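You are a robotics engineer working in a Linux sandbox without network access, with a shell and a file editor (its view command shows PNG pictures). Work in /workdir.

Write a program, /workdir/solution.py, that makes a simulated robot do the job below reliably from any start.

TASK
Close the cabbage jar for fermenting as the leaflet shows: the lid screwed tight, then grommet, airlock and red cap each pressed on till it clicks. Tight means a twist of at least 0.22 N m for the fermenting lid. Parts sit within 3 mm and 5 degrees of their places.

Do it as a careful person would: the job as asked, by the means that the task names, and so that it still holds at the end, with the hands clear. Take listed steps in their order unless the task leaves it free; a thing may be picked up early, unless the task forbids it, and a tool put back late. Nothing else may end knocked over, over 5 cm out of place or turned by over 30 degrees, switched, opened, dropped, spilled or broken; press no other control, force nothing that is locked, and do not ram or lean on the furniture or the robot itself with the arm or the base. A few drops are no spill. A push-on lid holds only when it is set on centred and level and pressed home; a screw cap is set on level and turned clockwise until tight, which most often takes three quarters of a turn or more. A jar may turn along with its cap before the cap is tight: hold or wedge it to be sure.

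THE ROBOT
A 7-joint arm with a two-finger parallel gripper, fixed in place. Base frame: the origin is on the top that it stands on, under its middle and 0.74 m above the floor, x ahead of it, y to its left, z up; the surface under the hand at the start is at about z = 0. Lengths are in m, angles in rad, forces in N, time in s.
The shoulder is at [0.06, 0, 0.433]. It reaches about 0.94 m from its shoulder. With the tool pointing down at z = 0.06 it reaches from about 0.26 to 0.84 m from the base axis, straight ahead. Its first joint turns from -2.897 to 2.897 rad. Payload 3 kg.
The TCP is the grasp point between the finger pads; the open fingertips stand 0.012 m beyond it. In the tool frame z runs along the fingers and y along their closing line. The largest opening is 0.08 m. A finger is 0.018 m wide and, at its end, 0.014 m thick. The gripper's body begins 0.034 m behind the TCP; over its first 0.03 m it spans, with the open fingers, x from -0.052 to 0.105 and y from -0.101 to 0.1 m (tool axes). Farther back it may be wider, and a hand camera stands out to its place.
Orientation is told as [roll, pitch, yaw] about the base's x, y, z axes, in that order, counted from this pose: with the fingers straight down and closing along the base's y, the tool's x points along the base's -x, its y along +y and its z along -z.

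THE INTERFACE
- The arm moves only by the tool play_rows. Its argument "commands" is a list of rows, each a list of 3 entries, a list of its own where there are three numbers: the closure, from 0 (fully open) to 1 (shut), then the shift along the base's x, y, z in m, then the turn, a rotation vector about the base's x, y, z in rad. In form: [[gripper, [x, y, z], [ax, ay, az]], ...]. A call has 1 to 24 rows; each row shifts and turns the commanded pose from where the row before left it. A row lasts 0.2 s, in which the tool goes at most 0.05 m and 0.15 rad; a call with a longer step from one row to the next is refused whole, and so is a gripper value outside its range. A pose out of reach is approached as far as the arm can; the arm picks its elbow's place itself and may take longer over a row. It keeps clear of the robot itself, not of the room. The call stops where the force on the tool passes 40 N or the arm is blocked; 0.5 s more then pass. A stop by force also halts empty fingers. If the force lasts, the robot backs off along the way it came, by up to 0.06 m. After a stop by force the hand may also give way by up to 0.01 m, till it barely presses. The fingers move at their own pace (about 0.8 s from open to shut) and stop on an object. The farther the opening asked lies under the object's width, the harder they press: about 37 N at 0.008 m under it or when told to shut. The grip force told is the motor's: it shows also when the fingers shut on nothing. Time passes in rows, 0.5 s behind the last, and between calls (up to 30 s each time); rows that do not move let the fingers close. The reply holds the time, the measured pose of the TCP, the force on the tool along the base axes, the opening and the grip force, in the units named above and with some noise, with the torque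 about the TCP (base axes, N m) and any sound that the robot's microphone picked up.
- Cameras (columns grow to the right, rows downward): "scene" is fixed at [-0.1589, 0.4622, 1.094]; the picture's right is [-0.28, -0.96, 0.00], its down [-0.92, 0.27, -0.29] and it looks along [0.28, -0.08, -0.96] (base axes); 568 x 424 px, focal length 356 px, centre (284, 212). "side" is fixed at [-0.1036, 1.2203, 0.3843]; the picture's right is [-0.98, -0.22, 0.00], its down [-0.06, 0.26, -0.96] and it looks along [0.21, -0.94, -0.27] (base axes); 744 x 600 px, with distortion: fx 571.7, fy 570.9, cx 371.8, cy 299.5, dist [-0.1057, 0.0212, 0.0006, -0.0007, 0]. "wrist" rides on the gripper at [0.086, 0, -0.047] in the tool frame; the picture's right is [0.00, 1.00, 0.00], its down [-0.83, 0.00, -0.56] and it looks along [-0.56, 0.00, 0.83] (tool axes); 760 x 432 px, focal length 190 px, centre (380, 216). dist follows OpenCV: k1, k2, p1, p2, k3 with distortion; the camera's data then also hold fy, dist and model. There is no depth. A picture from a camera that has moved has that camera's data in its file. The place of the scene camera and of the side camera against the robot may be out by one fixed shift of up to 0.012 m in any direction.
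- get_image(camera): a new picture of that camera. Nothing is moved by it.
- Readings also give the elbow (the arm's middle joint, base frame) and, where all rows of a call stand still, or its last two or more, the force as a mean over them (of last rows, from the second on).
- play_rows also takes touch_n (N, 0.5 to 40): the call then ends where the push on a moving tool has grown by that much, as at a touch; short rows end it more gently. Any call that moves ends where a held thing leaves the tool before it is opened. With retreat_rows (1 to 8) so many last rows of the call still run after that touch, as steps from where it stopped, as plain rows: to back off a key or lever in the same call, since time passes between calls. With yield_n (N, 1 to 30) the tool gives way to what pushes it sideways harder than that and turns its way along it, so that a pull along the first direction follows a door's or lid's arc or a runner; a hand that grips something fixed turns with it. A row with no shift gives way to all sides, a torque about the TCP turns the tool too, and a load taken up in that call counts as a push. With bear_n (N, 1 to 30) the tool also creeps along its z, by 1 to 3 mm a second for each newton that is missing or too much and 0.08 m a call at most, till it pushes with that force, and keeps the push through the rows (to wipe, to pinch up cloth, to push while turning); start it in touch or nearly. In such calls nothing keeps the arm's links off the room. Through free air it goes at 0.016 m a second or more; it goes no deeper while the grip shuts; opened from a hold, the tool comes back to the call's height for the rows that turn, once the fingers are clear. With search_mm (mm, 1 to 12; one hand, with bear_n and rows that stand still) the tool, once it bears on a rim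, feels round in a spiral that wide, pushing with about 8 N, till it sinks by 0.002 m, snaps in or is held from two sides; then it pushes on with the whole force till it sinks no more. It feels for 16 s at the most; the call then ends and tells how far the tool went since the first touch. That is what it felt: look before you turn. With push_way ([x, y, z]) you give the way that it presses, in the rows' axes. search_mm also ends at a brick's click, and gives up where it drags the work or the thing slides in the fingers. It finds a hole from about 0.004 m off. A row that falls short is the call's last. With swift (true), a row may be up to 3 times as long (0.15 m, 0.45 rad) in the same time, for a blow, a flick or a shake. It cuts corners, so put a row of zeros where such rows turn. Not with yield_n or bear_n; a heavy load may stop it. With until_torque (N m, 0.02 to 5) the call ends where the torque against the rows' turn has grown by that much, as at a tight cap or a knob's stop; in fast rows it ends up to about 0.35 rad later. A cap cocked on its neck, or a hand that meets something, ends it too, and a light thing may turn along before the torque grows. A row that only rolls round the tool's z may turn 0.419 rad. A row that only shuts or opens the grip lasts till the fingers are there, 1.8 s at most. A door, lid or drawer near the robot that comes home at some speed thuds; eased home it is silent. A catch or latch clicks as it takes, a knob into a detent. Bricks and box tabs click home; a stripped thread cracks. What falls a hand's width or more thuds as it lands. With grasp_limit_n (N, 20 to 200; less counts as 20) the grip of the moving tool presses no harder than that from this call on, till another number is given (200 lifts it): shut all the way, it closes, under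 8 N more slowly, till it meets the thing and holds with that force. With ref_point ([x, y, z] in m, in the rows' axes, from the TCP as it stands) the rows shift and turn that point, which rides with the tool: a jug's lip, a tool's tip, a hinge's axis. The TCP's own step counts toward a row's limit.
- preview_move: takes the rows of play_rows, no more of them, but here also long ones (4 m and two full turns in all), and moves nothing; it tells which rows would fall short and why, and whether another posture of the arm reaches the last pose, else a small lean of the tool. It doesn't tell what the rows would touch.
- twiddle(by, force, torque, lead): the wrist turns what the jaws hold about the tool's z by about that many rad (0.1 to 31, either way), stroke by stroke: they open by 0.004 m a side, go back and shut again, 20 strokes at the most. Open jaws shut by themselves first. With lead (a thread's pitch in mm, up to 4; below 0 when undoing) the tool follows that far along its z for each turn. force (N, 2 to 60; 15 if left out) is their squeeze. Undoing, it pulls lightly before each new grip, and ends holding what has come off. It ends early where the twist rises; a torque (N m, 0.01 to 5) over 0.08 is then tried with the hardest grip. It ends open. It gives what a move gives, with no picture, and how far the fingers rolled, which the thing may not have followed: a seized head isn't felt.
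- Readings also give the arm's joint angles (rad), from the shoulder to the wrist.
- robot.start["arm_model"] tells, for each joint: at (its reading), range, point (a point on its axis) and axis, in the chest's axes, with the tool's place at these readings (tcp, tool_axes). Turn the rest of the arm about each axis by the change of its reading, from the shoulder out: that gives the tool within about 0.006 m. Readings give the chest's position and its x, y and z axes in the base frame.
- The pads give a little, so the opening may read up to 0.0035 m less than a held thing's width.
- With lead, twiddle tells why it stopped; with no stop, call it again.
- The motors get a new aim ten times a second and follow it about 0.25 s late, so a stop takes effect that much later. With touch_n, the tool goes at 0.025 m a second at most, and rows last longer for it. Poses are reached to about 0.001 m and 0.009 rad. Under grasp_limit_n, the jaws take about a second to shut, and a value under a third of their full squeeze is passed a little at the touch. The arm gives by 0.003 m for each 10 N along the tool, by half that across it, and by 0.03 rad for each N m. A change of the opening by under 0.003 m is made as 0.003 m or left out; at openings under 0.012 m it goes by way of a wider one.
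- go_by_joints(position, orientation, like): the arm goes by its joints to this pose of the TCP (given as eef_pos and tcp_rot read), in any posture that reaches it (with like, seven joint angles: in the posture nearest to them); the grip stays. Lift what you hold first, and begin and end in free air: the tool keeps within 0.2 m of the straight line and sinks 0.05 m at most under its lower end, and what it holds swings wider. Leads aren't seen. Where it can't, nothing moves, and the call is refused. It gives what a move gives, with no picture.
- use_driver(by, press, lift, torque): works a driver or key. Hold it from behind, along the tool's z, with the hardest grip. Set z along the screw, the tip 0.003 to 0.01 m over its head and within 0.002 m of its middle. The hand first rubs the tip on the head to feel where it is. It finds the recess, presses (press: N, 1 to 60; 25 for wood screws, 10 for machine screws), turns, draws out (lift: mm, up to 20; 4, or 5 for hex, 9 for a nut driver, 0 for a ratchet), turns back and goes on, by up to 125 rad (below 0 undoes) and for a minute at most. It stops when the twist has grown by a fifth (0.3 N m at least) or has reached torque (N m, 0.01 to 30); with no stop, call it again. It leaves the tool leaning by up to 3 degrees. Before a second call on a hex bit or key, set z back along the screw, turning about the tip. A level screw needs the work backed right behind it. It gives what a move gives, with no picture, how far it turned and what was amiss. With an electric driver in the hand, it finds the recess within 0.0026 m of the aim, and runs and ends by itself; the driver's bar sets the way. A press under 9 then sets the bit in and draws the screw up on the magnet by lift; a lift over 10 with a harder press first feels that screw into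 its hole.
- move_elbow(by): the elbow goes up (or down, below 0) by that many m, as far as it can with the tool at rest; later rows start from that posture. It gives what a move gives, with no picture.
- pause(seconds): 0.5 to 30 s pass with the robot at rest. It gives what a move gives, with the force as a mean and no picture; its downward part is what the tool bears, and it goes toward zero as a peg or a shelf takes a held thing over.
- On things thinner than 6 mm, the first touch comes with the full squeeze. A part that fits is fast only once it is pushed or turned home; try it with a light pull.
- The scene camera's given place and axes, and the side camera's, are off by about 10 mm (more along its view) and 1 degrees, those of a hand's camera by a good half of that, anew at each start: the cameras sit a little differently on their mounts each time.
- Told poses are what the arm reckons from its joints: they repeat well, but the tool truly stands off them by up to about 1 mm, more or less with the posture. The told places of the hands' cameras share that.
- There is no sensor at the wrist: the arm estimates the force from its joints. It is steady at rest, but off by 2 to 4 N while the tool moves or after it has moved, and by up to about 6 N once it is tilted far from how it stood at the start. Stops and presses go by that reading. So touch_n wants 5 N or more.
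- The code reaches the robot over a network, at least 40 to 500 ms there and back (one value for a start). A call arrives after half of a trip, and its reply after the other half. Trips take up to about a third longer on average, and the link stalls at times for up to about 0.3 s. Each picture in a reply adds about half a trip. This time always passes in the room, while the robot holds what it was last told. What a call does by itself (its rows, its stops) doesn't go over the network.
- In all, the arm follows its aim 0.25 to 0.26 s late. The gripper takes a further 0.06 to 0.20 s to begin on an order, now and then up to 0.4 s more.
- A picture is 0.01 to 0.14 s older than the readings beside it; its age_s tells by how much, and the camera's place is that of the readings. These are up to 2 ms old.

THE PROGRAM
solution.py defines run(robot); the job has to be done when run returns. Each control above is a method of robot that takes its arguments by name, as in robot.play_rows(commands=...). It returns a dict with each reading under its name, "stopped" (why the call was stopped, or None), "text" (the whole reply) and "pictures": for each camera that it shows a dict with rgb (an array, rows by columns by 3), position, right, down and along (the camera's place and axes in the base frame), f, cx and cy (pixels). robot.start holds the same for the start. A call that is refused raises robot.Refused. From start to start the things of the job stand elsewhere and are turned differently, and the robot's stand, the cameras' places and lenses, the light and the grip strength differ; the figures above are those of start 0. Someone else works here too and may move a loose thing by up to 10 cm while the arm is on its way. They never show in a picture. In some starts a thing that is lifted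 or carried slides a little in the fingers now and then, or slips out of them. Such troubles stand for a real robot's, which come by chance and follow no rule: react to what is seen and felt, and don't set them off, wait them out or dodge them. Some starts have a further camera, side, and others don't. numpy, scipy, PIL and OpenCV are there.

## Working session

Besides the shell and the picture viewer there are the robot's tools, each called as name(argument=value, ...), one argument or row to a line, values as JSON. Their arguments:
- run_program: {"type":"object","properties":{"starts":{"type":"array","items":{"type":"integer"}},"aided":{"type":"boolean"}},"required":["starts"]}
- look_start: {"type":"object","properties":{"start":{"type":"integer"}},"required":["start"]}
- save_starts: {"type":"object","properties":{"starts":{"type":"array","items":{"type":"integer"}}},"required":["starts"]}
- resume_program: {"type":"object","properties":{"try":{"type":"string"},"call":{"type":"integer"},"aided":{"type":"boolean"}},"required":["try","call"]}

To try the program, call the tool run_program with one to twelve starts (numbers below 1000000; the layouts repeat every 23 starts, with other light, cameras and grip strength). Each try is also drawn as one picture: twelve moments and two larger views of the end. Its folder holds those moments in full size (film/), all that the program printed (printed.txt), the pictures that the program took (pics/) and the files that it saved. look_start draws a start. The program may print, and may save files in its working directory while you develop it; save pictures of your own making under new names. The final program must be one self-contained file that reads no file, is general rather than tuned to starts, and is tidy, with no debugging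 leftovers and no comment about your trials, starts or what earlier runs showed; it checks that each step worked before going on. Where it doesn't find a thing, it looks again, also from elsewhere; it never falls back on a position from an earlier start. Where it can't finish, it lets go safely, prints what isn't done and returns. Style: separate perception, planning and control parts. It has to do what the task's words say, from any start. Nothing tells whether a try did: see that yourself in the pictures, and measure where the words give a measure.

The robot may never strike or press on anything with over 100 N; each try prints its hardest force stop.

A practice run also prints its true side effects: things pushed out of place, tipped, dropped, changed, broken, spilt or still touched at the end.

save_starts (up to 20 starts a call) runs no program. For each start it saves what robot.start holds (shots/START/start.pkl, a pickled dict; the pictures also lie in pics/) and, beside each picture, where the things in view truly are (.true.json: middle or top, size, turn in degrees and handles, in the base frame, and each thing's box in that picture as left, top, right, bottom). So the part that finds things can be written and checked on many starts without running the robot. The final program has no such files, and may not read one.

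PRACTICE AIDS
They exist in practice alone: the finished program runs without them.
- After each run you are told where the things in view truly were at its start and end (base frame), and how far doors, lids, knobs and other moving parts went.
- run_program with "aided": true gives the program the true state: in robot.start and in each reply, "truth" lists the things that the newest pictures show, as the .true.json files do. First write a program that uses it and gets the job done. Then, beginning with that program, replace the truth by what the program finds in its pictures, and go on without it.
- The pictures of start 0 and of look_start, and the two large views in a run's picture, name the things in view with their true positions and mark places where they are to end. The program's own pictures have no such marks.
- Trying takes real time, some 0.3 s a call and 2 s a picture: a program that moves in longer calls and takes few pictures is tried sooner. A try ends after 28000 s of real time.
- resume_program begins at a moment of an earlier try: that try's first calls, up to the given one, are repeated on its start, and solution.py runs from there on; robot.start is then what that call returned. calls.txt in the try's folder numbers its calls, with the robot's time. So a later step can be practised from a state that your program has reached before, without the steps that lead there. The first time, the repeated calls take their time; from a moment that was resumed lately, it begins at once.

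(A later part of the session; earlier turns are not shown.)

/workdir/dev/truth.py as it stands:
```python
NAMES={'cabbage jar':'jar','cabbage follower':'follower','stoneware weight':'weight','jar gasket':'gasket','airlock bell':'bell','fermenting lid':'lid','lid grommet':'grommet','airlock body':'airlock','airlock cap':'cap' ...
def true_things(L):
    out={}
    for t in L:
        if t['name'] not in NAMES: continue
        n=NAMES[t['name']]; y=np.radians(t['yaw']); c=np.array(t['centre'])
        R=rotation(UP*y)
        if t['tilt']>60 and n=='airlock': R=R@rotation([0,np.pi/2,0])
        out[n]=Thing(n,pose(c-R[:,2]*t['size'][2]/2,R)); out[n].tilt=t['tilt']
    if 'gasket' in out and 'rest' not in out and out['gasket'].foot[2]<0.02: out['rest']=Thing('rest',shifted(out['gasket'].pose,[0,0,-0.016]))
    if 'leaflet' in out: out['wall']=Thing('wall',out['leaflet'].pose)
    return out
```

run_program(
  starts=[284,285,286,287,288,289,290,291,292,293,294,295],
)

```text
start 284: the program ran to its end; ended at 866 s after 463 calls; force stops 0; side effects: none; picture: runs/099_start284/film.png
truly, at the start (base frame, m): cabbage jar middle [0.312, 0.211, 0.075], turned -96.0 degrees; cabbage follower middle [0.111, 0.304, 0.023], turned -75.0 degrees; stoneware weight middle [0.266, 0.59, 0.014], turned -105.0 degrees; jar gasket middle [0.424, 0.464, 0.018], turned -84.0 degrees; airlock bell middle [0.281, -0.156, 0.018], turned 53.0 degrees; fermenting lid middle [0.377, 0.035, 0.019], turned -95.0 degrees; lid grommet middle [0.22, -0.211, 0.009], turned -138.0 degrees; airlock body middle [0.452, 0.205, 0.018], turned -119.0 degrees; airlock cap middle [0.434, -0.127, 0.006], turned -17.0 degrees; gasket rest middle [0.424, 0.464, 0.008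], turned -84.0 degrees
truly, at the end (base frame, m): cabbage jar middle [0.311, 0.211, 0.075], turned -107.0 degrees; cabbage follower middle [0.31, 0.211, 0.115], turned -126.0 degrees; stoneware weight middle [0.311, 0.21, 0.111], turned -145.0 degrees; jar gasket middle [0.311, 0.211, 0.132], turned -113.0 degrees; airlock bell middle [0.311, 0.211, 0.208], turned 133.0 degrees; fermenting lid middle [0.311, 0.211, 0.153], turned 113.0 degrees; lid grommet middle [0.311, 0.211, 0.171], turned -41.0 degrees; airlock body middle [0.311, 0.211, 0.201], turned 29.0 degrees; airlock cap middle [0.311, 0.211, 0.239], turned 43.0 degrees; airlock block middle [0.26, -0.01, 0.012], turned -90.0 degrees
The jar is closed.

start 285: the program ran to its end; ended at 842 s after 511 calls; force stops 0; side effects: none; picture: runs/099_start285/film.png
truly, at the start (base frame, m): cabbage jar middle [0.448, -0.143, 0.075], turned -178.0 degrees; cabbage follower middle [0.659, -0.248, 0.023], turned -5.0 degrees; stoneware weight middle [0.742, -0.03, 0.014], turned 111.0 degrees; jar gasket middle [0.662, -0.468, 0.018], turned 167.0 degrees; airlock bell middle [0.269, -0.041, 0.018], turned 128.0 degrees; fermenting lid middle [0.221, -0.392, 0.019], turned 2.0 degrees; lid grommet middle [0.342, -0.132, 0.009], turned 178.0 degrees; airlock body middle [0.267, -0.187, 0.045], turned -42.0 degrees; airlock cap middle [0.023, -0.348, 0.006], turned 163.0 degrees; airlock block middle [0.275, -0.218, 0.012], turned -171.0 degrees; sauerkraut leaflet middle [0.258, -0.592, 0.133], turned -176.0 degrees; gasket rest middle [0.662, -0.468, 0.008], turned 167.0 degrees
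truly, at the end (base frame, m): cabbage jar middle [0.448, -0.142, 0.075], turned 177.0 degrees; cabbage follower middle [0.448, -0.142, 0.115], turned -40.0 degrees; stoneware weight middle [0.448, -0.143, 0.111], turned 86.0 degrees; jar gasket middle [0.448, -0.142, 0.132], turned 73.0 degrees; airlock bell middle [0.448, -0.142, 0.208], turned 119.0 degrees; fermenting lid middle [0.448, -0.142, 0.153], turned 178.0 degrees; lid grommet middle [0.448, -0.142, 0.171], turned 86.0 degrees; airlock body middle [0.448, -0.142, 0.201], turned -41.0 degrees; airlock cap middle [0.448, -0.142, 0.239], turned 172.0 degrees; airlock block middle [0.275, -0.219, 0.012], turned -171.0 degrees
The jar is closed.

start 286: the program ran to its end; ended at 1042 s after 537 calls; force stops 0; side effects: none; picture: runs/099_start286/film.png
truly, at the start (base frame, m): cabbage jar middle [0.403, -0.139, 0.075], turned 86.0 degrees; cabbage follower middle [0.417, 0.119, 0.023], turned 19.0 degrees; stoneware weight middle [0.174, -0.209, 0.014], turned -97.0 degrees; jar gasket middle [0.204, 0.167, 0.018], turned 20.0 degrees; airlock bell middle [0.842, -0.157, 0.018], turned 144.0 degrees; fermenting lid middle [0.64, 0.07, 0.019], turned 0.0 degrees; lid grommet middle [0.887, -0.053, 0.009], turned -141.0 degrees; airlock body middle [0.587, -0.148, 0.018], turned -24.0 degrees; airlock cap middle [0.789, 0.048, 0.006], turned 120.0 degrees
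truly, at the end (base frame, m): cabbage jar middle [0.403, -0.139, 0.075], turned 84.0 degrees; cabbage follower middle [0.403, -0.139, 0.115], turned 177.0 degrees; stoneware weight middle [0.403, -0.14, 0.111], turned -159.0 degrees; jar gasket middle [0.403, -0.139, 0.132], turned -40.0 degrees; airlock bell middle [0.403, -0.139, 0.208], turned -46.0 degrees; fermenting lid middle [0.403, -0.139, 0.153], turned -101.0 degrees; lid grommet middle [0.403, -0.139, 0.171], turned 18.0 degrees; airlock body middle [0.403, -0.139, 0.201], turned -34.0 degrees; airlock cap middle [0.403, -0.139, 0.239], turned 150.0 degrees
The jar is closed.

start 287: the program ran to its end; ended at 966 s after 653 calls; force stops 0; side effects: none; picture: runs/099_start287/film.png
truly, at the start (base frame, m): cabbage jar middle [0.739, 0.048, 0.075], turned -153.0 degrees; cabbage follower middle [0.577, 0.34, 0.023], turned 129.0 degrees; stoneware weight middle [0.749, 0.457, 0.014], turned -95.0 degrees; jar gasket middle [0.866, 0.231, 0.018], turned -131.0 degrees; airlock bell middle [0.468, -0.196, 0.018], turned 63.0 degrees; fermenting lid middle [0.531, -0.035, 0.019], turned 100.0 degrees; lid grommet middle [0.342, 0.047, 0.009], turned -52.0 degrees; airlock body middle [0.292, -0.195, 0.018], turned -84.0 degrees; airlock cap middle [0.33, -0.096, 0.006], turned -80.0 degrees; airlock block middle [0.389, 0.021, 0.012], turned -135.0 degrees
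truly, at the end (base frame, m): cabbage jar middle [0.739, 0.048, 0.075], turned -156.0 degrees; cabbage follower middle [0.739, 0.047, 0.115], turned 97.0 degrees; stoneware weight middle [0.739, 0.048, 0.111], turned -46.0 degrees; jar gasket middle [0.739, 0.047, 0.132], turned 178.0 degrees; airlock bell middle [0.738, 0.047, 0.208], turned 125.0 degrees; fermenting lid middle [0.739, 0.047, 0.153], turned 7.0 degrees; lid grommet middle [0.739, 0.047, 0.171], turned -16.0 degrees; airlock body middle [0.739, 0.047, 0.201], turned 132.0 degrees; airlock cap middle [0.739, 0.047, 0.239], turned -60.0 degrees; airlock block middle [0.389, 0.021, 0.012], turned -135.0 degrees
airlock: it has slipped out of the fingers
airlock: it has slipped out of the fingers
The jar is closed.

start 288: the program ran to its end; ended at 1126 s after 629 calls; force stops 0; side effects: none; picture: runs/099_start288/film.png
truly, at the start (base frame, m): cabbage jar middle [0.689, 0.12, 0.075], turned -54.0 degrees; cabbage follower middle [0.451, 0.361, 0.023], turned -131.0 degrees; stoneware weight middle [0.721, 0.53, 0.014], turned -68.0 degrees; jar gasket middle [0.818, 0.308, 0.018], turned -116.0 degrees; airlock bell middle [0.298, -0.02, 0.018], turned 155.0 degrees; fermenting lid middle [0.486, -0.069, 0.019], turned 130.0 degrees; lid grommet middle [0.615, -0.03, 0.009], turned 76.0 degrees; airlock body middle [0.489, 0.16, 0.018], turned -17.0 degrees; airlock cap middle [0.316, -0.166, 0.006], turned -107.0 degrees; airlock block middle [0.389, 0.021, 0.012], turned -135.0 degrees; sauerkraut leaflet middle [0.534, -0.339, 0.133], turned -129.0 degrees
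truly, at the end (base frame, m): cabbage jar middle [0.688, 0.12, 0.075], turned -57.0 degrees; cabbage follower middle [0.689, 0.12, 0.115], turned 6.0 degrees; stoneware weight middle [0.689, 0.121, 0.111], turned 72.0 degrees; jar gasket middle [0.689, 0.121, 0.132], turned 101.0 degrees; airlock bell middle [0.688, 0.12, 0.208], turned 166.0 degrees; fermenting lid middle [0.688, 0.12, 0.153], turned -142.0 degrees; lid grommet middle [0.688, 0.12, 0.171], turned -162.0 degrees; airlock body middle [0.688, 0.12, 0.201], turned 102.0 degrees; airlock cap middle [0.689, 0.12, 0.239], turned -68.0 degrees; airlock block middle [0.389, 0.021, 0.012], turned -135.0 degrees
lid: it is not in the hand
The jar is closed.

start 289: the program ran to its end; ended at 833 s after 508 calls; force stops 0; side effects: none; picture: runs/099_start289/film.png
truly, at the start (base frame, m): cabbage jar middle [0.509, -0.013, 0.075], turned 128.0 degrees; cabbage follower middle [0.369, 0.239, 0.023], turned -166.0 degrees; stoneware weight middle [0.585, 0.309, 0.014], turned -52.0 degrees; jar gasket middle [0.736, 0.075, 0.018], turned -111.0 degrees; airlock bell middle [0.378, -0.046, 0.018], turned -130.0 degrees; fermenting lid middle [0.375, -0.219, 0.019], turned -135.0 degrees; lid grommet middle [0.217, -0.312, 0.009], turned -16.0 degrees; airlock body middle [0.241, -0.048, 0.018], turned 49.0 degrees; airlock cap middle [0.23, -0.228, 0.006], turned -44.0 degrees
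truly, at the end (base frame, m): cabbage jar middle [0.509, -0.013, 0.075], turned 127.0 degrees; cabbage follower middle [0.51, -0.013, 0.115], turned 129.0 degrees; stoneware weight middle [0.51, -0.013, 0.111], turned 58.0 degrees; jar gasket middle [0.508, -0.013, 0.132], turned -102.0 degrees; airlock bell middle [0.509, -0.013, 0.208], turned -10.0 degrees; fermenting lid middle [0.509, -0.013, 0.153], turned -6.0 degrees; lid grommet middle [0.509, -0.013, 0.171], turned 157.0 degrees; airlock body middle [0.509, -0.013, 0.201], turned 2.0 degrees; airlock cap middle [0.509, -0.013, 0.239], turned 6.0 degrees; airlock block middle [0.247, -0.12, 0.012], turned -135.0 degrees
follower: it is not where it was
The jar is closed.

start 290: the program ran to its end; ended at 936 s after 498 calls; force stops 0; side effects: none; picture: runs/099_start290/film.png
truly, at the start (base frame, m): cabbage jar middle [0.528, -0.041, 0.075], turned 83.0 degrees; cabbage follower middle [0.391, 0.195, 0.023], turned -171.0 degrees; stoneware weight middle [0.529, 0.307, 0.014], turned 134.0 degrees; jar gasket middle [0.756, 0.052, 0.018], turned -105.0 degrees; airlock bell middle [0.298, -0.023, 0.018], turned 102.0 degrees; fermenting lid middle [0.425, -0.205, 0.019], turned -134.0 degrees; lid grommet middle [0.248, -0.336, 0.009], turned 69.0 degrees; airlock body middle [0.272, 0.076, 0.018], turned 152.0 degrees; airlock cap middle [0.246, -0.249, 0.006], turned 130.0 degrees; sauerkraut leaflet middle [0.508, -0.431, 0.133], turned -135.0 degrees; airlock block middle [0.247, -0.12, 0.012], turned -135.0 degrees
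truly, at the end (base frame, m): cabbage jar middle [0.527, -0.041, 0.075], turned 81.0 degrees; cabbage follower middle [0.528, -0.041, 0.115], turned 137.0 degrees; stoneware weight middle [0.527, -0.041, 0.111], turned -47.0 degrees; jar gasket middle [0.526, -0.04, 0.132], turned -118.0 degrees; airlock bell middle [0.527, -0.041, 0.208], turned 110.0 degrees; fermenting lid middle [0.527, -0.041, 0.153], turned 43.0 degrees; lid grommet middle [0.527, -0.041, 0.171], turned -79.0 degrees; airlock body middle [0.527, -0.041, 0.201], turned -17.0 degrees; airlock cap middle [0.527, -0.041, 0.237], turned 90.0 degrees; airlock block middle [0.247, -0.12, 0.012], turned -135.0 degrees
The jar is closed.

start 291: the program ran to its end; ended at 867 s after 548 calls; force stops 0; side effects: none; picture: runs/099_start291/film.png
truly, at the start (base frame, m): cabbage jar middle [0.406, 0.235, 0.075], turned 57.0 degrees; cabbage follower middle [0.606, 0.312, 0.023], turned -119.0 degrees; stoneware weight middle [0.761, 0.454, 0.014], turned -136.0 degrees; jar gasket middle [0.846, 0.182, 0.018], turned -130.0 degrees; airlock bell middle [0.34, 0.064, 0.018], turned 101.0 degrees; fermenting lid middle [0.519, -0.074, 0.019], turned -135.0 degrees; lid grommet middle [0.603, 0.07, 0.009], turned -13.0 degrees; airlock body middle [0.515, 0.116, 0.018], turned 118.0 degrees; airlock cap middle [0.296, -0.122, 0.006], turned 34.0 degrees; airlock block middle [0.389, 0.021, 0.012], turned -135.0 degrees
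truly, at the end (base frame, m): cabbage jar middle [0.406, 0.235, 0.075], turned 54.0 degrees; cabbage follower middle [0.405, 0.234, 0.115], turned -162.0 degrees; stoneware weight middle [0.406, 0.235, 0.111], turned -68.0 degrees; jar gasket middle [0.405, 0.236, 0.132], turned 109.0 degrees; airlock bell middle [0.406, 0.235, 0.208], turned 171.0 degrees; fermenting lid middle [0.406, 0.235, 0.153], turned -108.0 degrees; lid grommet middle [0.406, 0.235, 0.171], turned -91.0 degrees; airlock body middle [0.406, 0.235, 0.201], turned -95.0 degrees; airlock cap middle [0.406, 0.235, 0.237], turned 94.0 degrees; airlock block middle [0.389, 0.021, 0.012], turned -135.0 degrees
The jar is closed.

start 292: the program ran to its end; ended at 1076 s after 694 calls; force stops 0; side effects: none; picture: runs/099_start292/film.png
truly, at the start (base frame, m): cabbage jar middle [0.343, -0.195, 0.075], turned -14.0 degrees; cabbage follower middle [0.261, 0.049, 0.023], turned -170.0 degrees; stoneware weight middle [0.204, 0.201, 0.014], turned 27.0 degrees; jar gasket middle [0.545, 0.02, 0.018], turned -124.0 degrees; airlock bell middle [0.24, -0.548, 0.018], turned 114.0 degrees; fermenting lid middle [0.32, -0.435, 0.019], turned 101.0 degrees; lid grommet middle [0.208, -0.247, 0.009], turned 110.0 degrees; airlock body middle [0.187, -0.56, 0.018], turned 2.0 degrees; airlock cap middle [0.489, -0.538, 0.006], turned -121.0 degrees; airlock block middle [0.184, -0.425, 0.012], turned -93.0 degrees
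truly, at the end (base frame, m): cabbage jar middle [0.342, -0.195, 0.075], turned -17.0 degrees; cabbage follower middle [0.342, -0.195, 0.115], turned 141.0 degrees; stoneware weight middle [0.342, -0.195, 0.111], turned 99.0 degrees; jar gasket middle [0.343, -0.194, 0.132], turned 100.0 degrees; airlock bell middle [0.343, -0.194, 0.208], turned 166.0 degrees; fermenting lid middle [0.342, -0.195, 0.153], turned -60.0 degrees; lid grommet middle [0.342, -0.195, 0.171], turned -178.0 degrees; airlock body middle [0.342, -0.195, 0.201], turned -166.0 degrees; airlock cap middle [0.343, -0.195, 0.239], turned 62.0 degrees
weight: it has slipped out of the fingers
lid: it has slipped out of the fingers
The jar is closed.

start 293: the program ran to its end; ended at 1018 s after 632 calls; force stops 0; side effects: none; picture: runs/099_start293/film.png
truly, at the start (base frame, m): cabbage jar middle [0.429, -0.361, 0.075], turned 61.0 degrees; cabbage follower middle [0.119, -0.214, 0.023], turned 66.0 degrees; stoneware weight middle [0.276, 0.079, 0.014], turned -121.0 degrees; jar gasket middle [0.449, -0.117, 0.018], turned -65.0 degrees; airlock bell middle [0.371, -0.75, 0.018], turned -100.0 degrees; fermenting lid middle [0.365, -0.599, 0.019], turned -85.0 degrees; lid grommet middle [0.217, -0.352, 0.009], turned -7.0 degrees; airlock body middle [0.18, -0.44, 0.018], turned 43.0 degrees; airlock cap middle [0.136, -0.652, 0.006], turned 8.0 degrees; airlock block middle [0.15, -0.487, 0.012], turned -59.0 degrees
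truly, at the end (base frame, m): cabbage jar middle [0.428, -0.361, 0.075], turned 60.0 degrees; cabbage follower middle [0.428, -0.361, 0.115], turned 86.0 degrees; stoneware weight middle [0.429, -0.361, 0.111], turned 86.0 degrees; jar gasket middle [0.428, -0.361, 0.132], turned -134.0 degrees; airlock bell middle [0.428, -0.361, 0.208], turned 109.0 degrees; fermenting lid middle [0.428, -0.361, 0.153], turned -67.0 degrees; lid grommet middle [0.428, -0.361, 0.171], turned -75.0 degrees; airlock body middle [0.428, -0.361, 0.201], turned 45.0 degrees; airlock cap middle [0.429, -0.361, 0.239], turned 47.0 degrees; gasket rest middle [0.449, -0.117, 0.008], turned -65.0 degrees
The jar is closed.

start 294: the program ran to its end; ended at 817 s after 487 calls; force stops 0; side effects: none; picture: runs/099_start294/film.png
truly, at the start (base frame, m): cabbage jar middle [0.353, -0.09, 0.075], turned 144.0 degrees; cabbage follower middle [0.565, 0.129, 0.023], turned -103.0 degrees; stoneware weight middle [0.473, 0.311, 0.014], turned -81.0 degrees; jar gasket middle [0.691, -0.084, 0.018], turned -166.0 degrees; airlock bell middle [0.028, -0.218, 0.018], turned -110.0 degrees; fermenting lid middle [0.281, -0.303, 0.019], turned 110.0 degrees; lid grommet middle [0.459, -0.227, 0.009], turned 1.0 degrees; airlock body middle [0.326, 0.128, 0.018], turned 148.0 degrees; airlock cap middle [0.067, -0.322, 0.006], turned -3.0 degrees; gasket rest middle [0.691, -0.084, 0.008], turned -166.0 degrees
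truly, at the end (base frame, m): cabbage jar middle [0.355, -0.072, 0.075], turned 76.0 degrees; cabbage follower middle [0.357, -0.073, 0.115], turned 159.0 degrees; stoneware weight middle [0.357, -0.072, 0.111], turned 144.0 degrees; jar gasket middle [0.357, -0.071, 0.132], turned 166.0 degrees; airlock bell middle [0.355, -0.072, 0.208], turned -22.0 degrees; fermenting lid middle [0.355, -0.072, 0.153], turned -108.0 degrees; lid grommet middle [0.355, -0.072, 0.171], turned 18.0 degrees; airlock body middle [0.355, -0.072, 0.201], turned 13.0 degrees; airlock cap middle [0.356, -0.072, 0.239], turned 76.0 degrees; airlock block middle [0.177, -0.191, 0.012], turned -135.0 degrees
grommet: the jar is not where it was
The jar is closed.

start 295: the program ran to its end; ended at 851 s after 530 calls; force stops 0; side effects: none; picture: runs/099_start295/film.png
truly, at the start (base frame, m): cabbage jar middle [0.315, 0.313, 0.075], turned -93.0 degrees; cabbage follower middle [0.116, 0.279, 0.023], turned 26.0 degrees; stoneware weight middle [0.186, 0.509, 0.014], turned 169.0 degrees; jar gasket middle [0.359, 0.58, 0.018], turned -70.0 degrees; airlock bell middle [0.479, -0.129, 0.018], turned -89.0 degrees; fermenting lid middle [0.504, 0.355, 0.019], turned 87.0 degrees; lid grommet middle [0.484, -0.029, 0.009], turned -43.0 degrees; airlock body middle [0.327, 0.143, 0.018], turned 9.0 degrees; airlock cap middle [0.46, -0.062, 0.006], turned 99.0 degrees; sauerkraut leaflet middle [0.671, 0.039, 0.133], turned -89.0 degrees
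truly, at the end (base frame, m): cabbage jar middle [0.315, 0.313, 0.075], turned -96.0 degrees; cabbage follower middle [0.315, 0.313, 0.115], turned -17.0 degrees; stoneware weight middle [0.315, 0.314, 0.111], turned -167.0 degrees; jar gasket middle [0.315, 0.313, 0.132], turned 48.0 degrees; airlock bell middle [0.315, 0.313, 0.208], turned -159.0 degrees; fermenting lid middle [0.315, 0.313, 0.153], turned -52.0 degrees; lid grommet middle [0.315, 0.313, 0.171], turned 128.0 degrees; airlock body middle [0.315, 0.313, 0.201], turned -178.0 degrees; airlock cap middle [0.315, 0.313, 0.239], turned -122.0 degrees; airlock block middle [0.232, 0.088, 0.012], turned -110.0 degrees
lid: it has slipped out of the fingers
The jar is closed.
```

View /workdir/runs/099_start294/film.png

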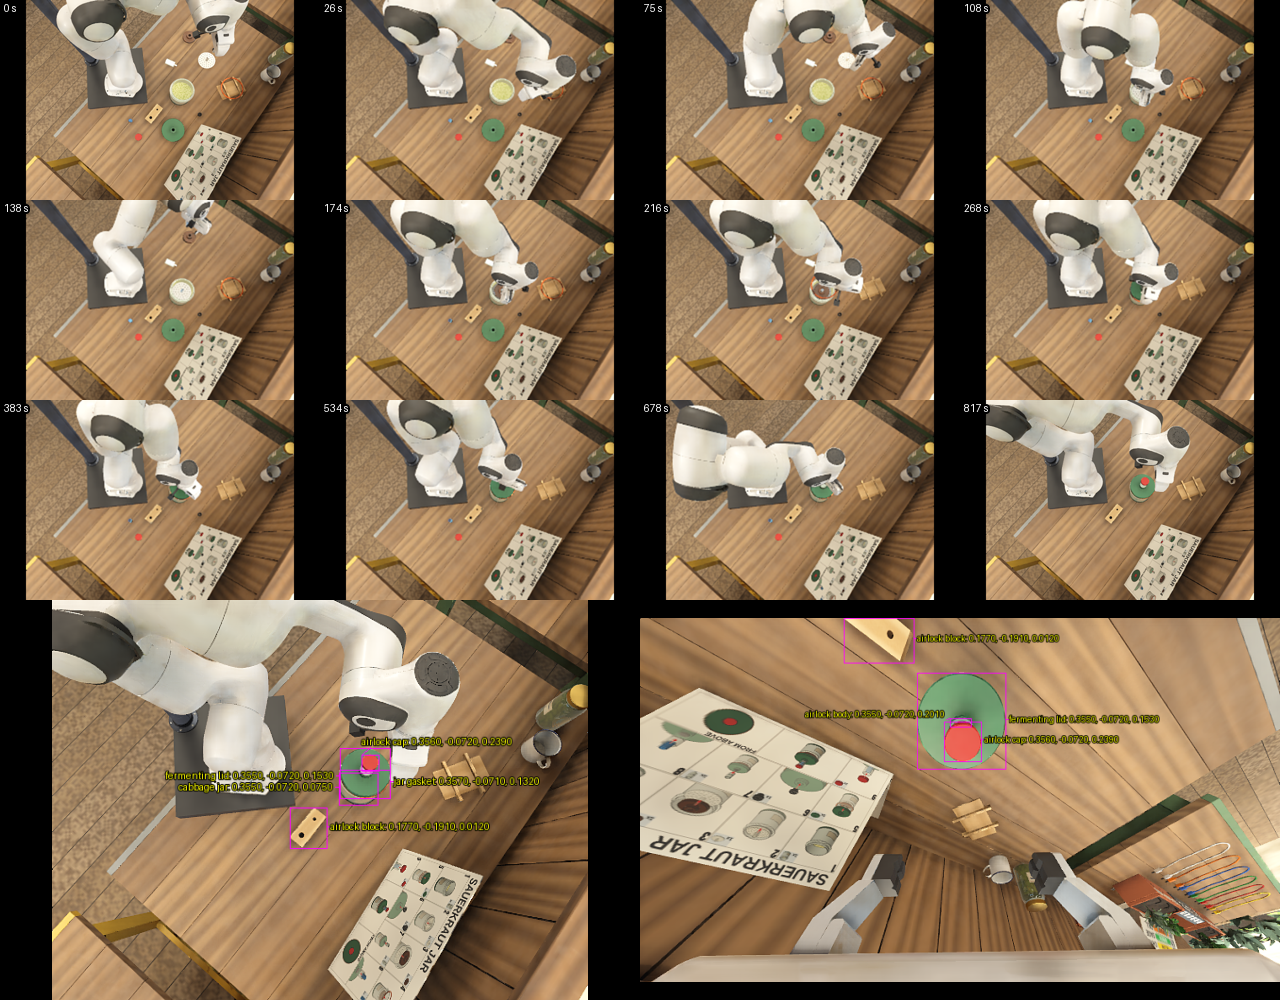

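```bash
cd /workdir && ls runs/099_start294 runs/099_start294/film; ls runs/099_start294/pics | wc -l; grep -n "twiddle" runs/099_start294/calls.txt | cut -c1-400; head -5 runs/099_start294/calls.txt | cut -c1-300; cat runs/099_start294/printed.txt
```

```text
runs/099_start294:
calls.txt
film
film.png
pics
printed.txt
solution.py

runs/099_start294/film:
00_0s.png
01_26s.png
02_75s.png
03_108s.png
04_138s.png
05_174s.png
06_216s.png
07_268s.png
08_383s.png
09_534s.png
10_678s.png
11_817s.png
132
199:199 322.4 s twiddle
202:202 351.7 s twiddle
205:205 383.2 s twiddle
208:208 390.9 s twiddle
212:212 433.1 s twiddle
1 2.1 s go_by_joints
2 3.9 s go_by_joints
3 4.9 s play_rows
4 4.9 s get_image
5 7.0 s go_by_joints
grommet: the jar is not where it was
The jar is closed.
```

```bash
cd /workdir && sed -n 192,225p runs/099_start294/calls.txt; for d in runs/099_start2*; do echo $d $(grep twiddle $d/calls.txt | awk '{print $1":"$2}'); done; cat dev/mk.sh; cat dev/log.py | head -80
```

```text
192 283.1 s go_by_joints
193 284.2 s play_rows
194 284.2 s get_image
195 285.7 s play_rows
196 287.6 s go_by_joints
197 290.9 s play_rows
198 291.6 s play_rows
199 322.4 s twiddle
200 323.9 s play_rows
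201 324.7 s play_rows
202 351.7 s twiddle
203 353.1 s play_rows
204 353.9 s play_rows
205 383.2 s twiddle
206 385.4 s play_rows
207 386.1 s play_rows
208 390.9 s twiddle
209 392.0 s play_rows
210 393.6 s play_rows
211 394.5 s play_rows
212 433.1 s twiddle
213 434.7 s play_rows
214 435.7 s play_rows
215 436.4 s play_rows
216 438.2 s play_rows
217 439.9 s play_rows
218 441.2 s go_by_joints
219 443.1 s go_by_joints
220 445.0 s go_by_joints
221 446.9 s go_by_joints
222 448.3 s go_by_joints
223 449.2 s play_rows
224 449.3 s get_image
225 450.2 s play_rows
runs/099_start284 196:371.6 199:403.6 202:427.8 205:446.8
runs/099_start285 208:355.9 211:385.8 214:403.1
runs/099_start286 259:531.1 262:552.2 265:569.1
runs/099_start287 242:377.4 245:405.9 248:421.6
runs/099_start288 330:597.6 333:629.1 336:645.2
runs/099_start289 245:408.0 248:437.5 251:453.9
runs/099_start290 201:398.9 204:429.0 207:444.9
runs/099_start291 256:421.1 259:450.6 262:466.8
runs/099_start292 424:663.1 427:691.0 430:705.8
runs/099_start293 317:529.8 320:559.9 323:575.7
runs/099_start294 199:322.4 202:351.7 205:383.2 208:390.9 212:433.1
runs/099_start295 244:402.1 247:432.1 250:449.6
#!/bin/bash
# "mk.sh" builds the plain program, "mk.sh log" adds development logging
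cd /workdir
if [ "$1" = log ]; then cat src/*.py dev/truth.py dev/log.py $2 > solution.py; else cat src/*.py > solution.py; fi
python3 -c "import ast;ast.parse(open('solution.py').read())"; wc -l solution.py
# ---- development logging ----
import pickle as _pickle
_T={}; _n=[0,0]; _rec=[]
def _log(*a): print(*a,flush=True)
def _pic(self):
    self.hold(2); o=self._listen(self.robot.get_image(camera='wrist')); _n[0]+=1; _T.clear()
    for t in o.get('truth',[]): _T[NAMES.get(t['name'])]=t
    if o.get('heard'): _log('   HEARD in picture',o['heard'])
    return o['pictures']['wrist']
Arm.picture=_pic
_no=Arm._note
def _note(self,r):
    _n[1]+=1
    if r.get('heard'): _log('   HEARD',r['heard'],'t',r['clock'],r['eef_pos'],r['contact_force'])
    if r['stopped']: _log('   stop t',r['clock'],r['eef_pos'],r['contact_force'],r['stopped'][:70])
    return _no(self,r)
Arm._note=_note
_sw=Arm.swing
def _swing(self,j,t):
    ok=_sw(self,j,t)
    if not ok: _log('   REFUSED',np.round(self.joints,2),np.round(j,2))
    elif np.abs(self.joints-j).max()>0.6: _log('   posture off',np.round(self.joints-j,2))
    return ok
Arm.swing=_swing
def _err(t):
    u=_T.get(t.name)
    return 'tilt %.0f'%np.degrees(tilt_of(t.pose)) if not u else 'err %s tilt %.0f/%d'%(np.round((t.middle-u['centre'])*1000,1),np.degrees(tilt_of(t.pose)),u['tilt'])
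def _trace(cls,name):
    g=getattr(cls,name)
    def w(self,*a):
        _log(name,*[x for x in a if isinstance(x,str)],'t',self.arm.reply['clock'],np.round(self.arm.tool[:3,3],4))
        return g(self,*a)
    setattr(cls,name,w)
for _k in ('take','set_down','let_go','set_on_jar','inspect','screw_lid','press_home','reseat','find_again','withdraw','recover','find_jar_again','drag_nearer'): _trace(Job,_k)
_su=Workplace.survey
def _survey(self):
    _su(self); _log('survey',_n[0],'pics',np.round(self.camera.correction[:3,3]*1000,1),np.round(np.degrees(rotation_vector(self.camera.correction[:3,:3])),2),sorted(set(LOOKS)-set(self.things)))
    _n.append(1)
    _pickle.dump((self.camera.correction,{k:t.pose for k,t in self.things.items()}),open('state.pkl','wb'))
Workplace.survey=_survey
_fi=find
def find(views,name,*a,**k):
    on=len(_n)>2
    if on: _n.append(1)
    t=_fi(views,name,*a,**k)
    if on: _n.pop()
    if on or t is None: _log('  find',name,t and (np.round(t.middle,3),_err(t)))
    return t
_ff=find_fallen
def find_fallen(views,name,*a):
    _n.append(1); t=_ff(views,name,*a); _n.pop()
    _log('  pic',_n[0],'fallen',name,t and (np.round(t.middle,3),_err(t)))
    return t
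_rs=unevenness
def unevenness(v,t):
    c=_rs(v,t); _log('  pic',v.n,'rim %.2f'%c); return c
_rw=right_way_round
def right_way_round(v,t):
    t=_rw(v,t); _log('  right way',_err(t)); return t
_ts=shows_blue
def shows_blue(v,p):
    c=_ts(v,p); _log('  pic',_n[0],'blue at %.3f'%p[2],c); return c
_ho=Arm.hold
def _hold(self,rows=1,**o):
    r=_ho(self,rows,**o)
    if o: _log('   bear',o,self.reply['eef_pos'],self.reply['contact_force'])
    return r
Arm.hold=_hold
_lo=Workplace.look
def _look(self):
    v=_lo(self); v.n=_n[0]; return v
Workplace.look=_look
_fit=fit
def fit(views,things,freedom,others=(),reach=0.005,jointly=False,camera_freedom=NO_FREEDOM):
    out=_fit(views,things,freedom,others,reach,jointly,camera_freedom)
    if len(_n)==3:
        c=views[0].camera
        _rec.append(dict(views=[(v.n,v.opening) for v in views],things=[(t.name,t.pose) for t in things],others=[(t.name,t.pose) for t in others],freedom=freedom,reach=reach,jointly=jointly,truth=dict(_T),out=[t.pose for t in out[0]],conf=out[1]))
        _pickle.dump((c.lens,c.told_mount,c.correction,_rec),open('fits.pkl','wb'))
        if jointly: _log('  pic',_n[0],'stack','+'.join(t.name for t in things),'conf',out[1].round(2),'moved',np.round((out[0][0].middle-things[0].middle)*1000,1),_err(out[0][0]))
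```

```bash
cd /workdir && cat src/d_arm.py
```

```text
# =============================================================================
# Control
# =============================================================================

class Setback(Exception):
    """A step did not go as planned; the job looks again and retries it."""


class Arm:
    """Moves the robot and keeps its newest readings."""

    FULL_OPENING = 0.08
    STILL = np.zeros(3), np.zeros(3)

    def __init__(self, robot):
        self.robot = robot
        self.reply = robot.start
        self.closure = 1 - self.opening / self.FULL_OPENING
        self.catches = 0  # push fits heard to snap in, less those heard to pop out

    @property
    def tool(self):
        return pose(self.reply["eef_pos"], Rotation.from_euler("xyz", self.reply["tcp_rot"]).as_matrix() @ TOOL_DOWN)

    @property
    def joints(self):
        return np.array(self.reply["joint angles"])

    @property
    def opening(self):
        return self.reply["gripper_width"]

    @property
    def force(self):
        return np.array(self.reply.get("mean force", self.reply["contact_force"]))

    def _listen(self, reply):
        heard = str(reply.get("heard", ""))
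        self.catches += heard.count("snap") + heard.count("click") - heard.count("pop")
        return reply

    def _order(self, control, **arguments):
        """Calls one of the robot's moving controls and tells why it was stopped, if it was."""
        try:
            return self._note(control(**arguments))
        except self.robot.Refused as refusal:
            raise Setback(f"the robot refused a move ({refusal})") from refusal

    def _note(self, reply):
        """Keeps a move's readings and tells why it was stopped, if it was."""
        self.reply = self._listen(reply)
        if "left the tool" in (reply["stopped"] or ""):
            raise Setback("it has slipped out of the fingers")
        return reply["stopped"]

    def picture(self):
        """A picture of the hand camera, taken at rest."""
        self.hold(2)
        return self._listen(self.robot.get_image(camera="wrist"))["pictures"]["wrist"]

    # --- moving ---

    def play(self, steps, **options):
        """Plays (shift, turn) steps and tells why they were stopped, if they were."""
        rows = [[float(np.clip(self.closure, 0, 1)), list(map(float, shift)), list(map(float, turn))]
                for shift, turn in steps]
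        for first in range(0, len(rows), 24):
            if self._order(self.robot.play_rows, commands=rows[first:first + 24], **options):
                break
        return self.reply["stopped"]

    def hold(self, rows=1, **options):
        return self.play([self.STILL] * rows, **options)

    def line(self, goal, step=0.01, **options):
        shift, turn = pose_gap(self.tool, goal)
        count = int(max(1, np.ceil(np.linalg.norm(shift) / step), np.ceil(np.linalg.norm(turn) / 0.08)))
        return self.play([(shift / count, turn / count)] * count, **options)

    def is_at(self, goal, within, turned):
        shift, turn = pose_gap(self.tool, goal)
        return np.linalg.norm(shift) < within and np.linalg.norm(turn) < turned

    def settle(self, goal, within=0.0004):
        """Small corrections until the tool stands at the goal."""
        for _ in range(4):
            if self.is_at(goal, within, 0.008):
                return
            if self.line(goal, step=0.006):
                raise Setback("the hand met something")
        if not self.is_at(goal, 0.003, 0.05):
            raise Setback("the hand does not get there")

    def lift(self, height):
        return self.line(shifted(self.tool, UP * height), step=0.005)

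    def feel_down(self, goal):
        """Down to a pose, or until the hand feels something; it goes gently over the last stretch."""
        if self.tool[2, 3] - goal[2, 3] > 0.014 and self.line(shifted(goal, UP * 0.010), step=0.003, touch_n=7):
            return True
        return bool(self.line(goal, step=0.001, touch_n=6))

    def swing(self, joints, tool):
        """Goes joint by joint to a posture with the tool at the given pose; tells whether the arm agreed."""
        angles = Rotation.from_matrix(tool[:3, :3] @ TOOL_DOWN).as_euler("xyz")
        try:
            reply = self.robot.go_by_joints(position=tool[:3, 3].tolist(), orientation=angles.tolist(),
                                            like=np.asarray(joints).tolist())
        except self.robot.Refused:
            return False
        if self._note(reply):
            raise Setback("the arm was stopped on its way")
        return True

    # --- gripping, pressing and twisting ---

    def open_to(self, width):
        closure = 1 - np.clip(width, 0, self.FULL_OPENING) / self.FULL_OPENING
        if abs(closure - self.closure) > 0.01:
            self.closure = closure
            self.hold()

    def grips(self, width):
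        """Whether the pads press on something of about this width."""
        return self.reply["finger_force"] > 1.5 and self.opening > 0.4 * width

    def grip(self, width, squeeze):
        """Shuts to a little under a width, and farther until the pads press."""
        first = min(width, self.opening) - squeeze
        for asked in first - 0.0035 * np.arange(6):
            with suppress(Setback):  # rubber that gives way is reported as lost
                self.open_to(asked)
                self.hold(2)
            if self.reply["finger_force"] > 3:
                break

    def press(self, most):
        """Presses down in small steps until something clicks or the push is at its most, and eases off.

        The arm tends outward under a push, so each step leads inward a little and yields to any side load.
        """
        way = 0.0008 * (-UP - 0.15 * unit(self.tool[:3, 3] * (1, 1, 0)))
        self.hold(3)
        idle, catches, gone = self.force, self.catches, np.zeros(3)
        for _ in range(24):
            load = self.force - idle
            if self.catches != catches or load[2] > most:
                break
            step = way + 0.0001 * load * (1, 1, 0)
            if self.play([(step, np.zeros(3))] + [self.STILL] * 2):
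                return
            gone += step
        for _ in range(2):
            self.play([(-gone / 6, np.zeros(3))] * 3)

    def twist(self, angle, torque=0.36):
        """Turns a screw cap clockwise, or back, stroke by stroke; tells whether the twist rose to the torque."""
        stopped = self._order(self.robot.twiddle, by=angle, force=15, torque=torque, lead=float(np.copysign(4, angle)))
        self.closure = 1 - self.opening / self.FULL_OPENING
        if self.reply["finger_force"] > 1.5:
            self.open_to(self.opening + SPARE)
        return "rose to the torque" in (stopped or "")
```

```bash
cd /workdir && cat > /tmp/probe_tw.py <<'EOF'
def run(robot):
    print('START', robot.start['text'][:900])
    def show(tag):
        o=robot.get_image(camera='scene'); T={NAMES.get(t['name']):t for t in o.get('truth',[])}
        print(tag,{k:(T[k]['centre'],T[k].get('turn',T[k].get('yaw')),T[k]['tilt']) for k in ('jar','lid') if k in T})
        o=robot.get_image(camera='wrist'); T={NAMES.get(t['name']):t for t in o.get('truth',[])}
        print(tag,{k:T[k] for k in ('jar','lid') if k in T})
    show('start')
    print(' '*1900+'.')
EOF
dev/mk.sh log /tmp/probe_tw.py
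```

```text
2268 solution.py
```

resume_program(
  try="099_start294",
  call=208,
  aided=true,
)

```text
start 294: the program ran to its end; ended at 391 s after 2 calls; force stops 0; side effects: kraut lid is still touched; picture: runs/100_start294/film.png
truly, at the start (base frame, m): cabbage jar middle [0.353, -0.09, 0.075], turned 144.0 degrees; cabbage follower middle [0.565, 0.129, 0.023], turned -103.0 degrees; stoneware weight middle [0.473, 0.311, 0.014], turned -81.0 degrees; jar gasket middle [0.691, -0.084, 0.018], turned -166.0 degrees; airlock bell middle [0.028, -0.218, 0.018], turned -110.0 degrees; fermenting lid middle [0.281, -0.303, 0.019], turned 110.0 degrees; lid grommet middle [0.459, -0.227, 0.009], turned 1.0 degrees; airlock body middle [0.326, 0.128, 0.018], turned 148.0 degrees; airlock cap middle [0.067, -0.322, 0.006], turned -3.0 degrees; gasket rest middle [0.691, -0.084, 0.008], turned -166.0 degrees
truly, at the end (base frame, m): cabbage jar middle [0.352, -0.075, 0.075], turned 84.0 degrees; cabbage follower middle [0.352, -0.076, 0.115], turned 166.0 degrees; stoneware weight middle [0.351, -0.076, 0.111], turned 150.0 degrees; jar gasket middle [0.354, -0.076, 0.132], turned 174.0 degrees; airlock bell middle [0.028, -0.218, 0.018], turned -110.0 degrees; fermenting lid middle [0.352, -0.075, 0.153], turned -101.0 degrees; lid grommet middle [0.459, -0.227, 0.009], turned 1.0 degrees; airlock body middle [0.326, 0.128, 0.018], turned 148.0 degrees; airlock cap middle [0.067, -0.322, 0.006], turned -3.0 degrees; airlock block middle [0.177, -0.191, 0.012], turned -135.0 degrees; gasket rest middle [0.691, -0.083, 0.008], turned -166.0 degrees; sauerkraut leaflet middle [0.399, -0.51, 0.133], turned -130.0 degrees
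 -0.024, 0.7502]
chest position: [0.0, -0.0001, 0.433]
chest axes: [[1.0, 0.0, 0.0], [0.0, 1.0, 0.0], [0.0, 0.0, 1.0]]
fingers rolled: 0.017
strokes: 3
stopped: the arm has no room for the strokes
start {'jar': ([0.352, -0.075, 0.075], 84.0, 0), 'lid': ([0.352, -0.075, 0.153], -101.0, 0)}
start {'jar': {'name': 'cabbage jar', 'centre': [0.352, -0.075, 0.075], 'size': [0.144, 0.144, 0.15], 'yaw': 84.0, 'tilt': 0, 'foot_top_z': [0.0, 0.15]}, 'lid': {'name': 'fermenting lid', 'centre': [0.352, -0.075, 0.153], 'size': [0.14, 0.14, 0.038], 'yaw': -101.0, 'tilt': 0, 'foot_top_z': [0.134, 0.172]}}
                                                                                                                                                                                                                                                                                                                                                                                                                                                                                                                                                                                                                                                                                                                                                                                                                                                                                                                                                                                                                                                                                                                                                                                                                                                                                                                                                                                                                                                                                                                                                                                                                                                                                                                                                                                                                                                                          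                                                                                                  .
```

resume_program(
  try="099_start294",
  call=212,
  aided=true,
)

```text
start 294: the program ran to its end; ended at 433 s after 2 calls; force stops 0; side effects: kraut lid is still touched; picture: runs/101_start294/film.png
truly, at the start (base frame, m): cabbage jar middle [0.353, -0.09, 0.075], turned 144.0 degrees; cabbage follower middle [0.565, 0.129, 0.023], turned -103.0 degrees; stoneware weight middle [0.473, 0.311, 0.014], turned -81.0 degrees; jar gasket middle [0.691, -0.084, 0.018], turned -166.0 degrees; airlock bell middle [0.028, -0.218, 0.018], turned -110.0 degrees; fermenting lid middle [0.281, -0.303, 0.019], turned 110.0 degrees; lid grommet middle [0.459, -0.227, 0.009], turned 1.0 degrees; airlock body middle [0.326, 0.128, 0.018], turned 148.0 degrees; airlock cap middle [0.067, -0.322, 0.006], turned -3.0 degrees; gasket rest middle [0.691, -0.084, 0.008], turned -166.0 degrees
truly, at the end (base frame, m): cabbage jar middle [0.359, -0.072, 0.077], turned 78.0 degrees; cabbage follower middle [0.36, -0.072, 0.117], turned 161.0 degrees; stoneware weight middle [0.361, -0.072, 0.113], turned 146.0 degrees; jar gasket middle [0.362, -0.07, 0.134], turned 168.0 degrees; airlock bell middle [0.028, -0.218, 0.018], turned -110.0 degrees; fermenting lid middle [0.36, -0.071, 0.155], turned -106.0 degrees; lid grommet middle [0.459, -0.227, 0.009], turned 1.0 degrees; airlock body middle [0.326, 0.128, 0.018], turned 148.0 degrees; airlock cap middle [0.067, -0.322, 0.006], turned -3.0 degrees; airlock block middle [0.177, -0.191, 0.012], turned -135.0 degrees; gasket rest middle [0.691, -0.083, 0.008], turned -166.0 degrees;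 sauerkraut leaflet middle [0.399, -0.51, 0.133], turned -130.0 degrees
, 0.7502]
chest position: [0.0, -0.0001, 0.433]
chest axes: [[1.0, 0.0, 0.0001], [0.0, 1.0, 0.0], [-0.0001, 0.0, 1.0]]
fingers rolled: 0.227
strokes: 7
stopped: the arm has no room for the strokes
start {'jar': ([0.359, -0.072, 0.077], 78.0, 2), 'lid': ([0.36, -0.07, 0.155], -106.0, 2)}
start {'jar': {'name': 'cabbage jar', 'centre': [0.359, -0.072, 0.077], 'size': [0.144, 0.144, 0.15], 'yaw': 78.0, 'tilt': 2, 'foot_top_z': [-0.001, 0.154]}, 'lid': {'name': 'fermenting lid', 'centre': [0.36, -0.07, 0.155], 'size': [0.14, 0.14, 0.038], 'yaw': -106.0, 'tilt': 2, 'foot_top_z': [0.133, 0.176]}}
                                                                                                                                                                                                                                                                                                                                                                                                                                                                                                                                                                                                                                                                                                                                                                                                                                                                                                                                                                                                                                                                                                                                                                                                                                                                                                                                                                                                                                                                                                                                                                                                                                                                                                                                                                                                  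                                                                                                                                                                          .
```

resume_program(
  try="099_start294",
  call=205,
  aided=true,
)

```text
start 294: the program ran to its end; ended at 383 s after 2 calls; force stops 0; side effects: none; picture: runs/102_start294/film.png
truly, at the start (base frame, m): cabbage jar middle [0.353, -0.09, 0.075], turned 144.0 degrees; cabbage follower middle [0.565, 0.129, 0.023], turned -103.0 degrees; stoneware weight middle [0.473, 0.311, 0.014], turned -81.0 degrees; jar gasket middle [0.691, -0.084, 0.018], turned -166.0 degrees; airlock bell middle [0.028, -0.218, 0.018], turned -110.0 degrees; fermenting lid middle [0.281, -0.303, 0.019], turned 110.0 degrees; lid grommet middle [0.459, -0.227, 0.009], turned 1.0 degrees; airlock body middle [0.326, 0.128, 0.018], turned 148.0 degrees; airlock cap middle [0.067, -0.322, 0.006], turned -3.0 degrees; gasket rest middle [0.691, -0.084, 0.008], turned -166.0 degrees
truly, at the end (base frame, m): cabbage jar middle [0.352, -0.075, 0.075], turned 84.0 degrees; cabbage follower middle [0.352, -0.076, 0.115], turned 166.0 degrees; stoneware weight middle [0.351, -0.076, 0.111], turned 151.0 degrees; jar gasket middle [0.353, -0.076, 0.132], turned 174.0 degrees; airlock bell middle [0.028, -0.218, 0.018], turned -110.0 degrees; fermenting lid middle [0.352, -0.075, 0.153], turned -101.0 degrees; lid grommet middle [0.459, -0.227, 0.009], turned 1.0 degrees; airlock body middle [0.326, 0.128, 0.018], turned 148.0 degrees; airlock cap middle [0.067, -0.322, 0.006], turned -3.0 degrees; airlock block middle [0.177, -0.191, 0.012], turned -135.0 degrees; gasket rest middle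 [0.691, -0.083, 0.008], turned -166.0 degrees; sauerkraut leaflet middle [0.399, -0.51, 0.133], turned -130.0 degrees
 3.033, -0.042, 0.117, -0.983]
elbow: [0.1341, -0.0241, 0.75]
chest position: [0.0, -0.0001, 0.433]
chest axes: [[1.0, 0.0, 0.0], [0.0, 1.0, 0.0], [0.0, 0.0, 1.0]]
fingers rolled: 3.142
strokes: 4
start {'jar': ([0.352, -0.075, 0.075], 84.0, 0), 'lid': ([0.352, -0.075, 0.153], -101.0, 0)}
start {'jar': {'name': 'cabbage jar', 'centre': [0.352, -0.075, 0.075], 'size': [0.144, 0.144, 0.15], 'yaw': 84.0, 'tilt': 0, 'foot_top_z': [0.0, 0.15]}, 'lid': {'name': 'fermenting lid', 'centre': [0.352, -0.075, 0.153], 'size': [0.14, 0.14, 0.038], 'yaw': -101.0, 'tilt': 0, 'foot_top_z': [0.134, 0.172]}}
                                                                                                                                                                                                                                                                                                                                                                                                                                                                                                                                                                                                                                                                                                                                                                                                                                                                                                                                                                                                                                                                                                                                                                                                                                                                                                                                                                                                                                                                                                                                                                                                                                                                                                                                                   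                                                                                                                                                                                                                         .
```

resume_program(
  try="099_start294",
  call=202,
  aided=true,
)

```text
start 294: the program ran to its end; ended at 352 s after 2 calls; force stops 0; side effects: none; picture: runs/103_start294/film.png
truly, at the start (base frame, m): cabbage jar middle [0.353, -0.09, 0.075], turned 144.0 degrees; cabbage follower middle [0.565, 0.129, 0.023], turned -103.0 degrees; stoneware weight middle [0.473, 0.311, 0.014], turned -81.0 degrees; jar gasket middle [0.691, -0.084, 0.018], turned -166.0 degrees; airlock bell middle [0.028, -0.218, 0.018], turned -110.0 degrees; fermenting lid middle [0.281, -0.303, 0.019], turned 110.0 degrees; lid grommet middle [0.459, -0.227, 0.009], turned 1.0 degrees; airlock body middle [0.326, 0.128, 0.018], turned 148.0 degrees; airlock cap middle [0.067, -0.322, 0.006], turned -3.0 degrees; gasket rest middle [0.691, -0.084, 0.008], turned -166.0 degrees
truly, at the end (base frame, m): cabbage jar middle [0.351, -0.089, 0.075], turned 144.0 degrees; cabbage follower middle [0.352, -0.089, 0.115], turned -134.0 degrees; stoneware weight middle [0.351, -0.089, 0.111], turned -150.0 degrees; jar gasket middle [0.351, -0.089, 0.132], turned -126.0 degrees; airlock bell middle [0.028, -0.218, 0.018], turned -110.0 degrees; fermenting lid middle [0.351, -0.089, 0.153], turned -41.0 degrees; lid grommet middle [0.459, -0.227, 0.009], turned 1.0 degrees; airlock body middle [0.326, 0.128, 0.018], turned 148.0 degrees; airlock cap middle [0.067, -0.322, 0.006], turned -3.0 degrees; airlock block middle [0.177, -0.191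, 0.012], turned -135.0 degrees; gasket rest middle [0.691, -0.083, 0.008], turned -166.0 degrees; sauerkraut leaflet middle [0.399, -0.51, 0.133], turned -130.0 degrees

chest position: [0.0, -0.0001, 0.433]
chest axes: [[1.0, 0.0, 0.0], [0.0, 1.0, 0.0], [0.0, 0.0, 1.0]]
fingers rolled: 2.967
strokes: 4
stopped: the twist at the wrist rose to the torque asked for
start {'jar': ([0.351, -0.089, 0.075], 144.0, 0), 'lid': ([0.351, -0.089, 0.153], -41.0, 0)}
start {'jar': {'name': 'cabbage jar', 'centre': [0.351, -0.089, 0.075], 'size': [0.144, 0.144, 0.15], 'yaw': 144.0, 'tilt': 0, 'foot_top_z': [0.0, 0.15]}, 'lid': {'name': 'fermenting lid', 'centre': [0.351, -0.089, 0.153], 'size': [0.14, 0.14, 0.038], 'yaw': -41.0, 'tilt': 0, 'foot_top_z': [0.134, 0.172]}}
                                                                                                                                                                                                                                                                                                                                                                                                                                                                                                                                                                                                                                                                                                                                                                                                                                                                                                                                                                                                                                                                                                                                                                                                                                                                                                                                                                                                                                                                                                                                                                                                                                                                                                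                                                                                                                                                                                                                                                                            .
```

resume_program(
  try="099_start294",
  call=199,
  aided=true,
)

```text
start 294: the program ran to its end; ended at 323 s after 2 calls; force stops 0; side effects: none; picture: runs/104_start294/film.png
truly, at the start (base frame, m): cabbage jar middle [0.353, -0.09, 0.075], turned 144.0 degrees; cabbage follower middle [0.565, 0.129, 0.023], turned -103.0 degrees; stoneware weight middle [0.473, 0.311, 0.014], turned -81.0 degrees; jar gasket middle [0.691, -0.084, 0.018], turned -166.0 degrees; airlock bell middle [0.028, -0.218, 0.018], turned -110.0 degrees; fermenting lid middle [0.281, -0.303, 0.019], turned 110.0 degrees; lid grommet middle [0.459, -0.227, 0.009], turned 1.0 degrees; airlock body middle [0.326, 0.128, 0.018], turned 148.0 degrees; airlock cap middle [0.067, -0.322, 0.006], turned -3.0 degrees; gasket rest middle [0.691, -0.084, 0.008], turned -166.0 degrees
truly, at the end (base frame, m): cabbage jar middle [0.353, -0.09, 0.075], turned 144.0 degrees; cabbage follower middle [0.354, -0.09, 0.115], turned -133.0 degrees; stoneware weight middle [0.353, -0.09, 0.111], turned -149.0 degrees; jar gasket middle [0.353, -0.09, 0.132], turned -126.0 degrees; airlock bell middle [0.028, -0.218, 0.018], turned -110.0 degrees; fermenting lid middle [0.353, -0.09, 0.155], turned 141.0 degrees; lid grommet middle [0.459, -0.227, 0.009], turned 1.0 degrees; airlock body middle [0.326, 0.128, 0.018], turned 148.0 degrees; airlock cap middle [0.067, -0.322, 0.006], turned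 -3.0 degrees; airlock block middle [0.177, -0.191, 0.012], turned -135.0 degrees; gasket rest middle [0.691, -0.083, 0.008], turned -166.0 degrees; sauerkraut leaflet middle [0.399, -0.51, 0.133], turned -130.0 degrees
.058, 3.002, 0.007, 0.131, 0.051]
elbow: [0.1401, -0.0241, 0.749]
chest position: [0.0, -0.0001, 0.433]
chest axes: [[1.0, 0.0, 0.0], [0.0, 1.0, 0.0], [0.0, 0.0, 1.0]]
fingers rolled: 6.283
strokes: 4
start {'jar': ([0.353, -0.09, 0.075], 144.0, 0), 'lid': ([0.353, -0.09, 0.155], 141.0, 0)}
start {'jar': {'name': 'cabbage jar', 'centre': [0.353, -0.09, 0.075], 'size': [0.144, 0.144, 0.15], 'yaw': 144.0, 'tilt': 0, 'foot_top_z': [0.0, 0.15]}, 'lid': {'name': 'fermenting lid', 'centre': [0.353, -0.09, 0.155], 'size': [0.14, 0.14, 0.038], 'yaw': 141.0, 'tilt': 0, 'foot_top_z': [0.136, 0.174]}}
                                                                                                                                                                                                                                                                                                                                                                                                                                                                                                                                                                                                                                                                                                                                                                                                                                                                                                                                                                                                                                                                                                                                                                                                                                                                                                                                                                                                                                                                                                                                                                                                                                              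                                                                                                                                                                                                                                                                                                                              .
```

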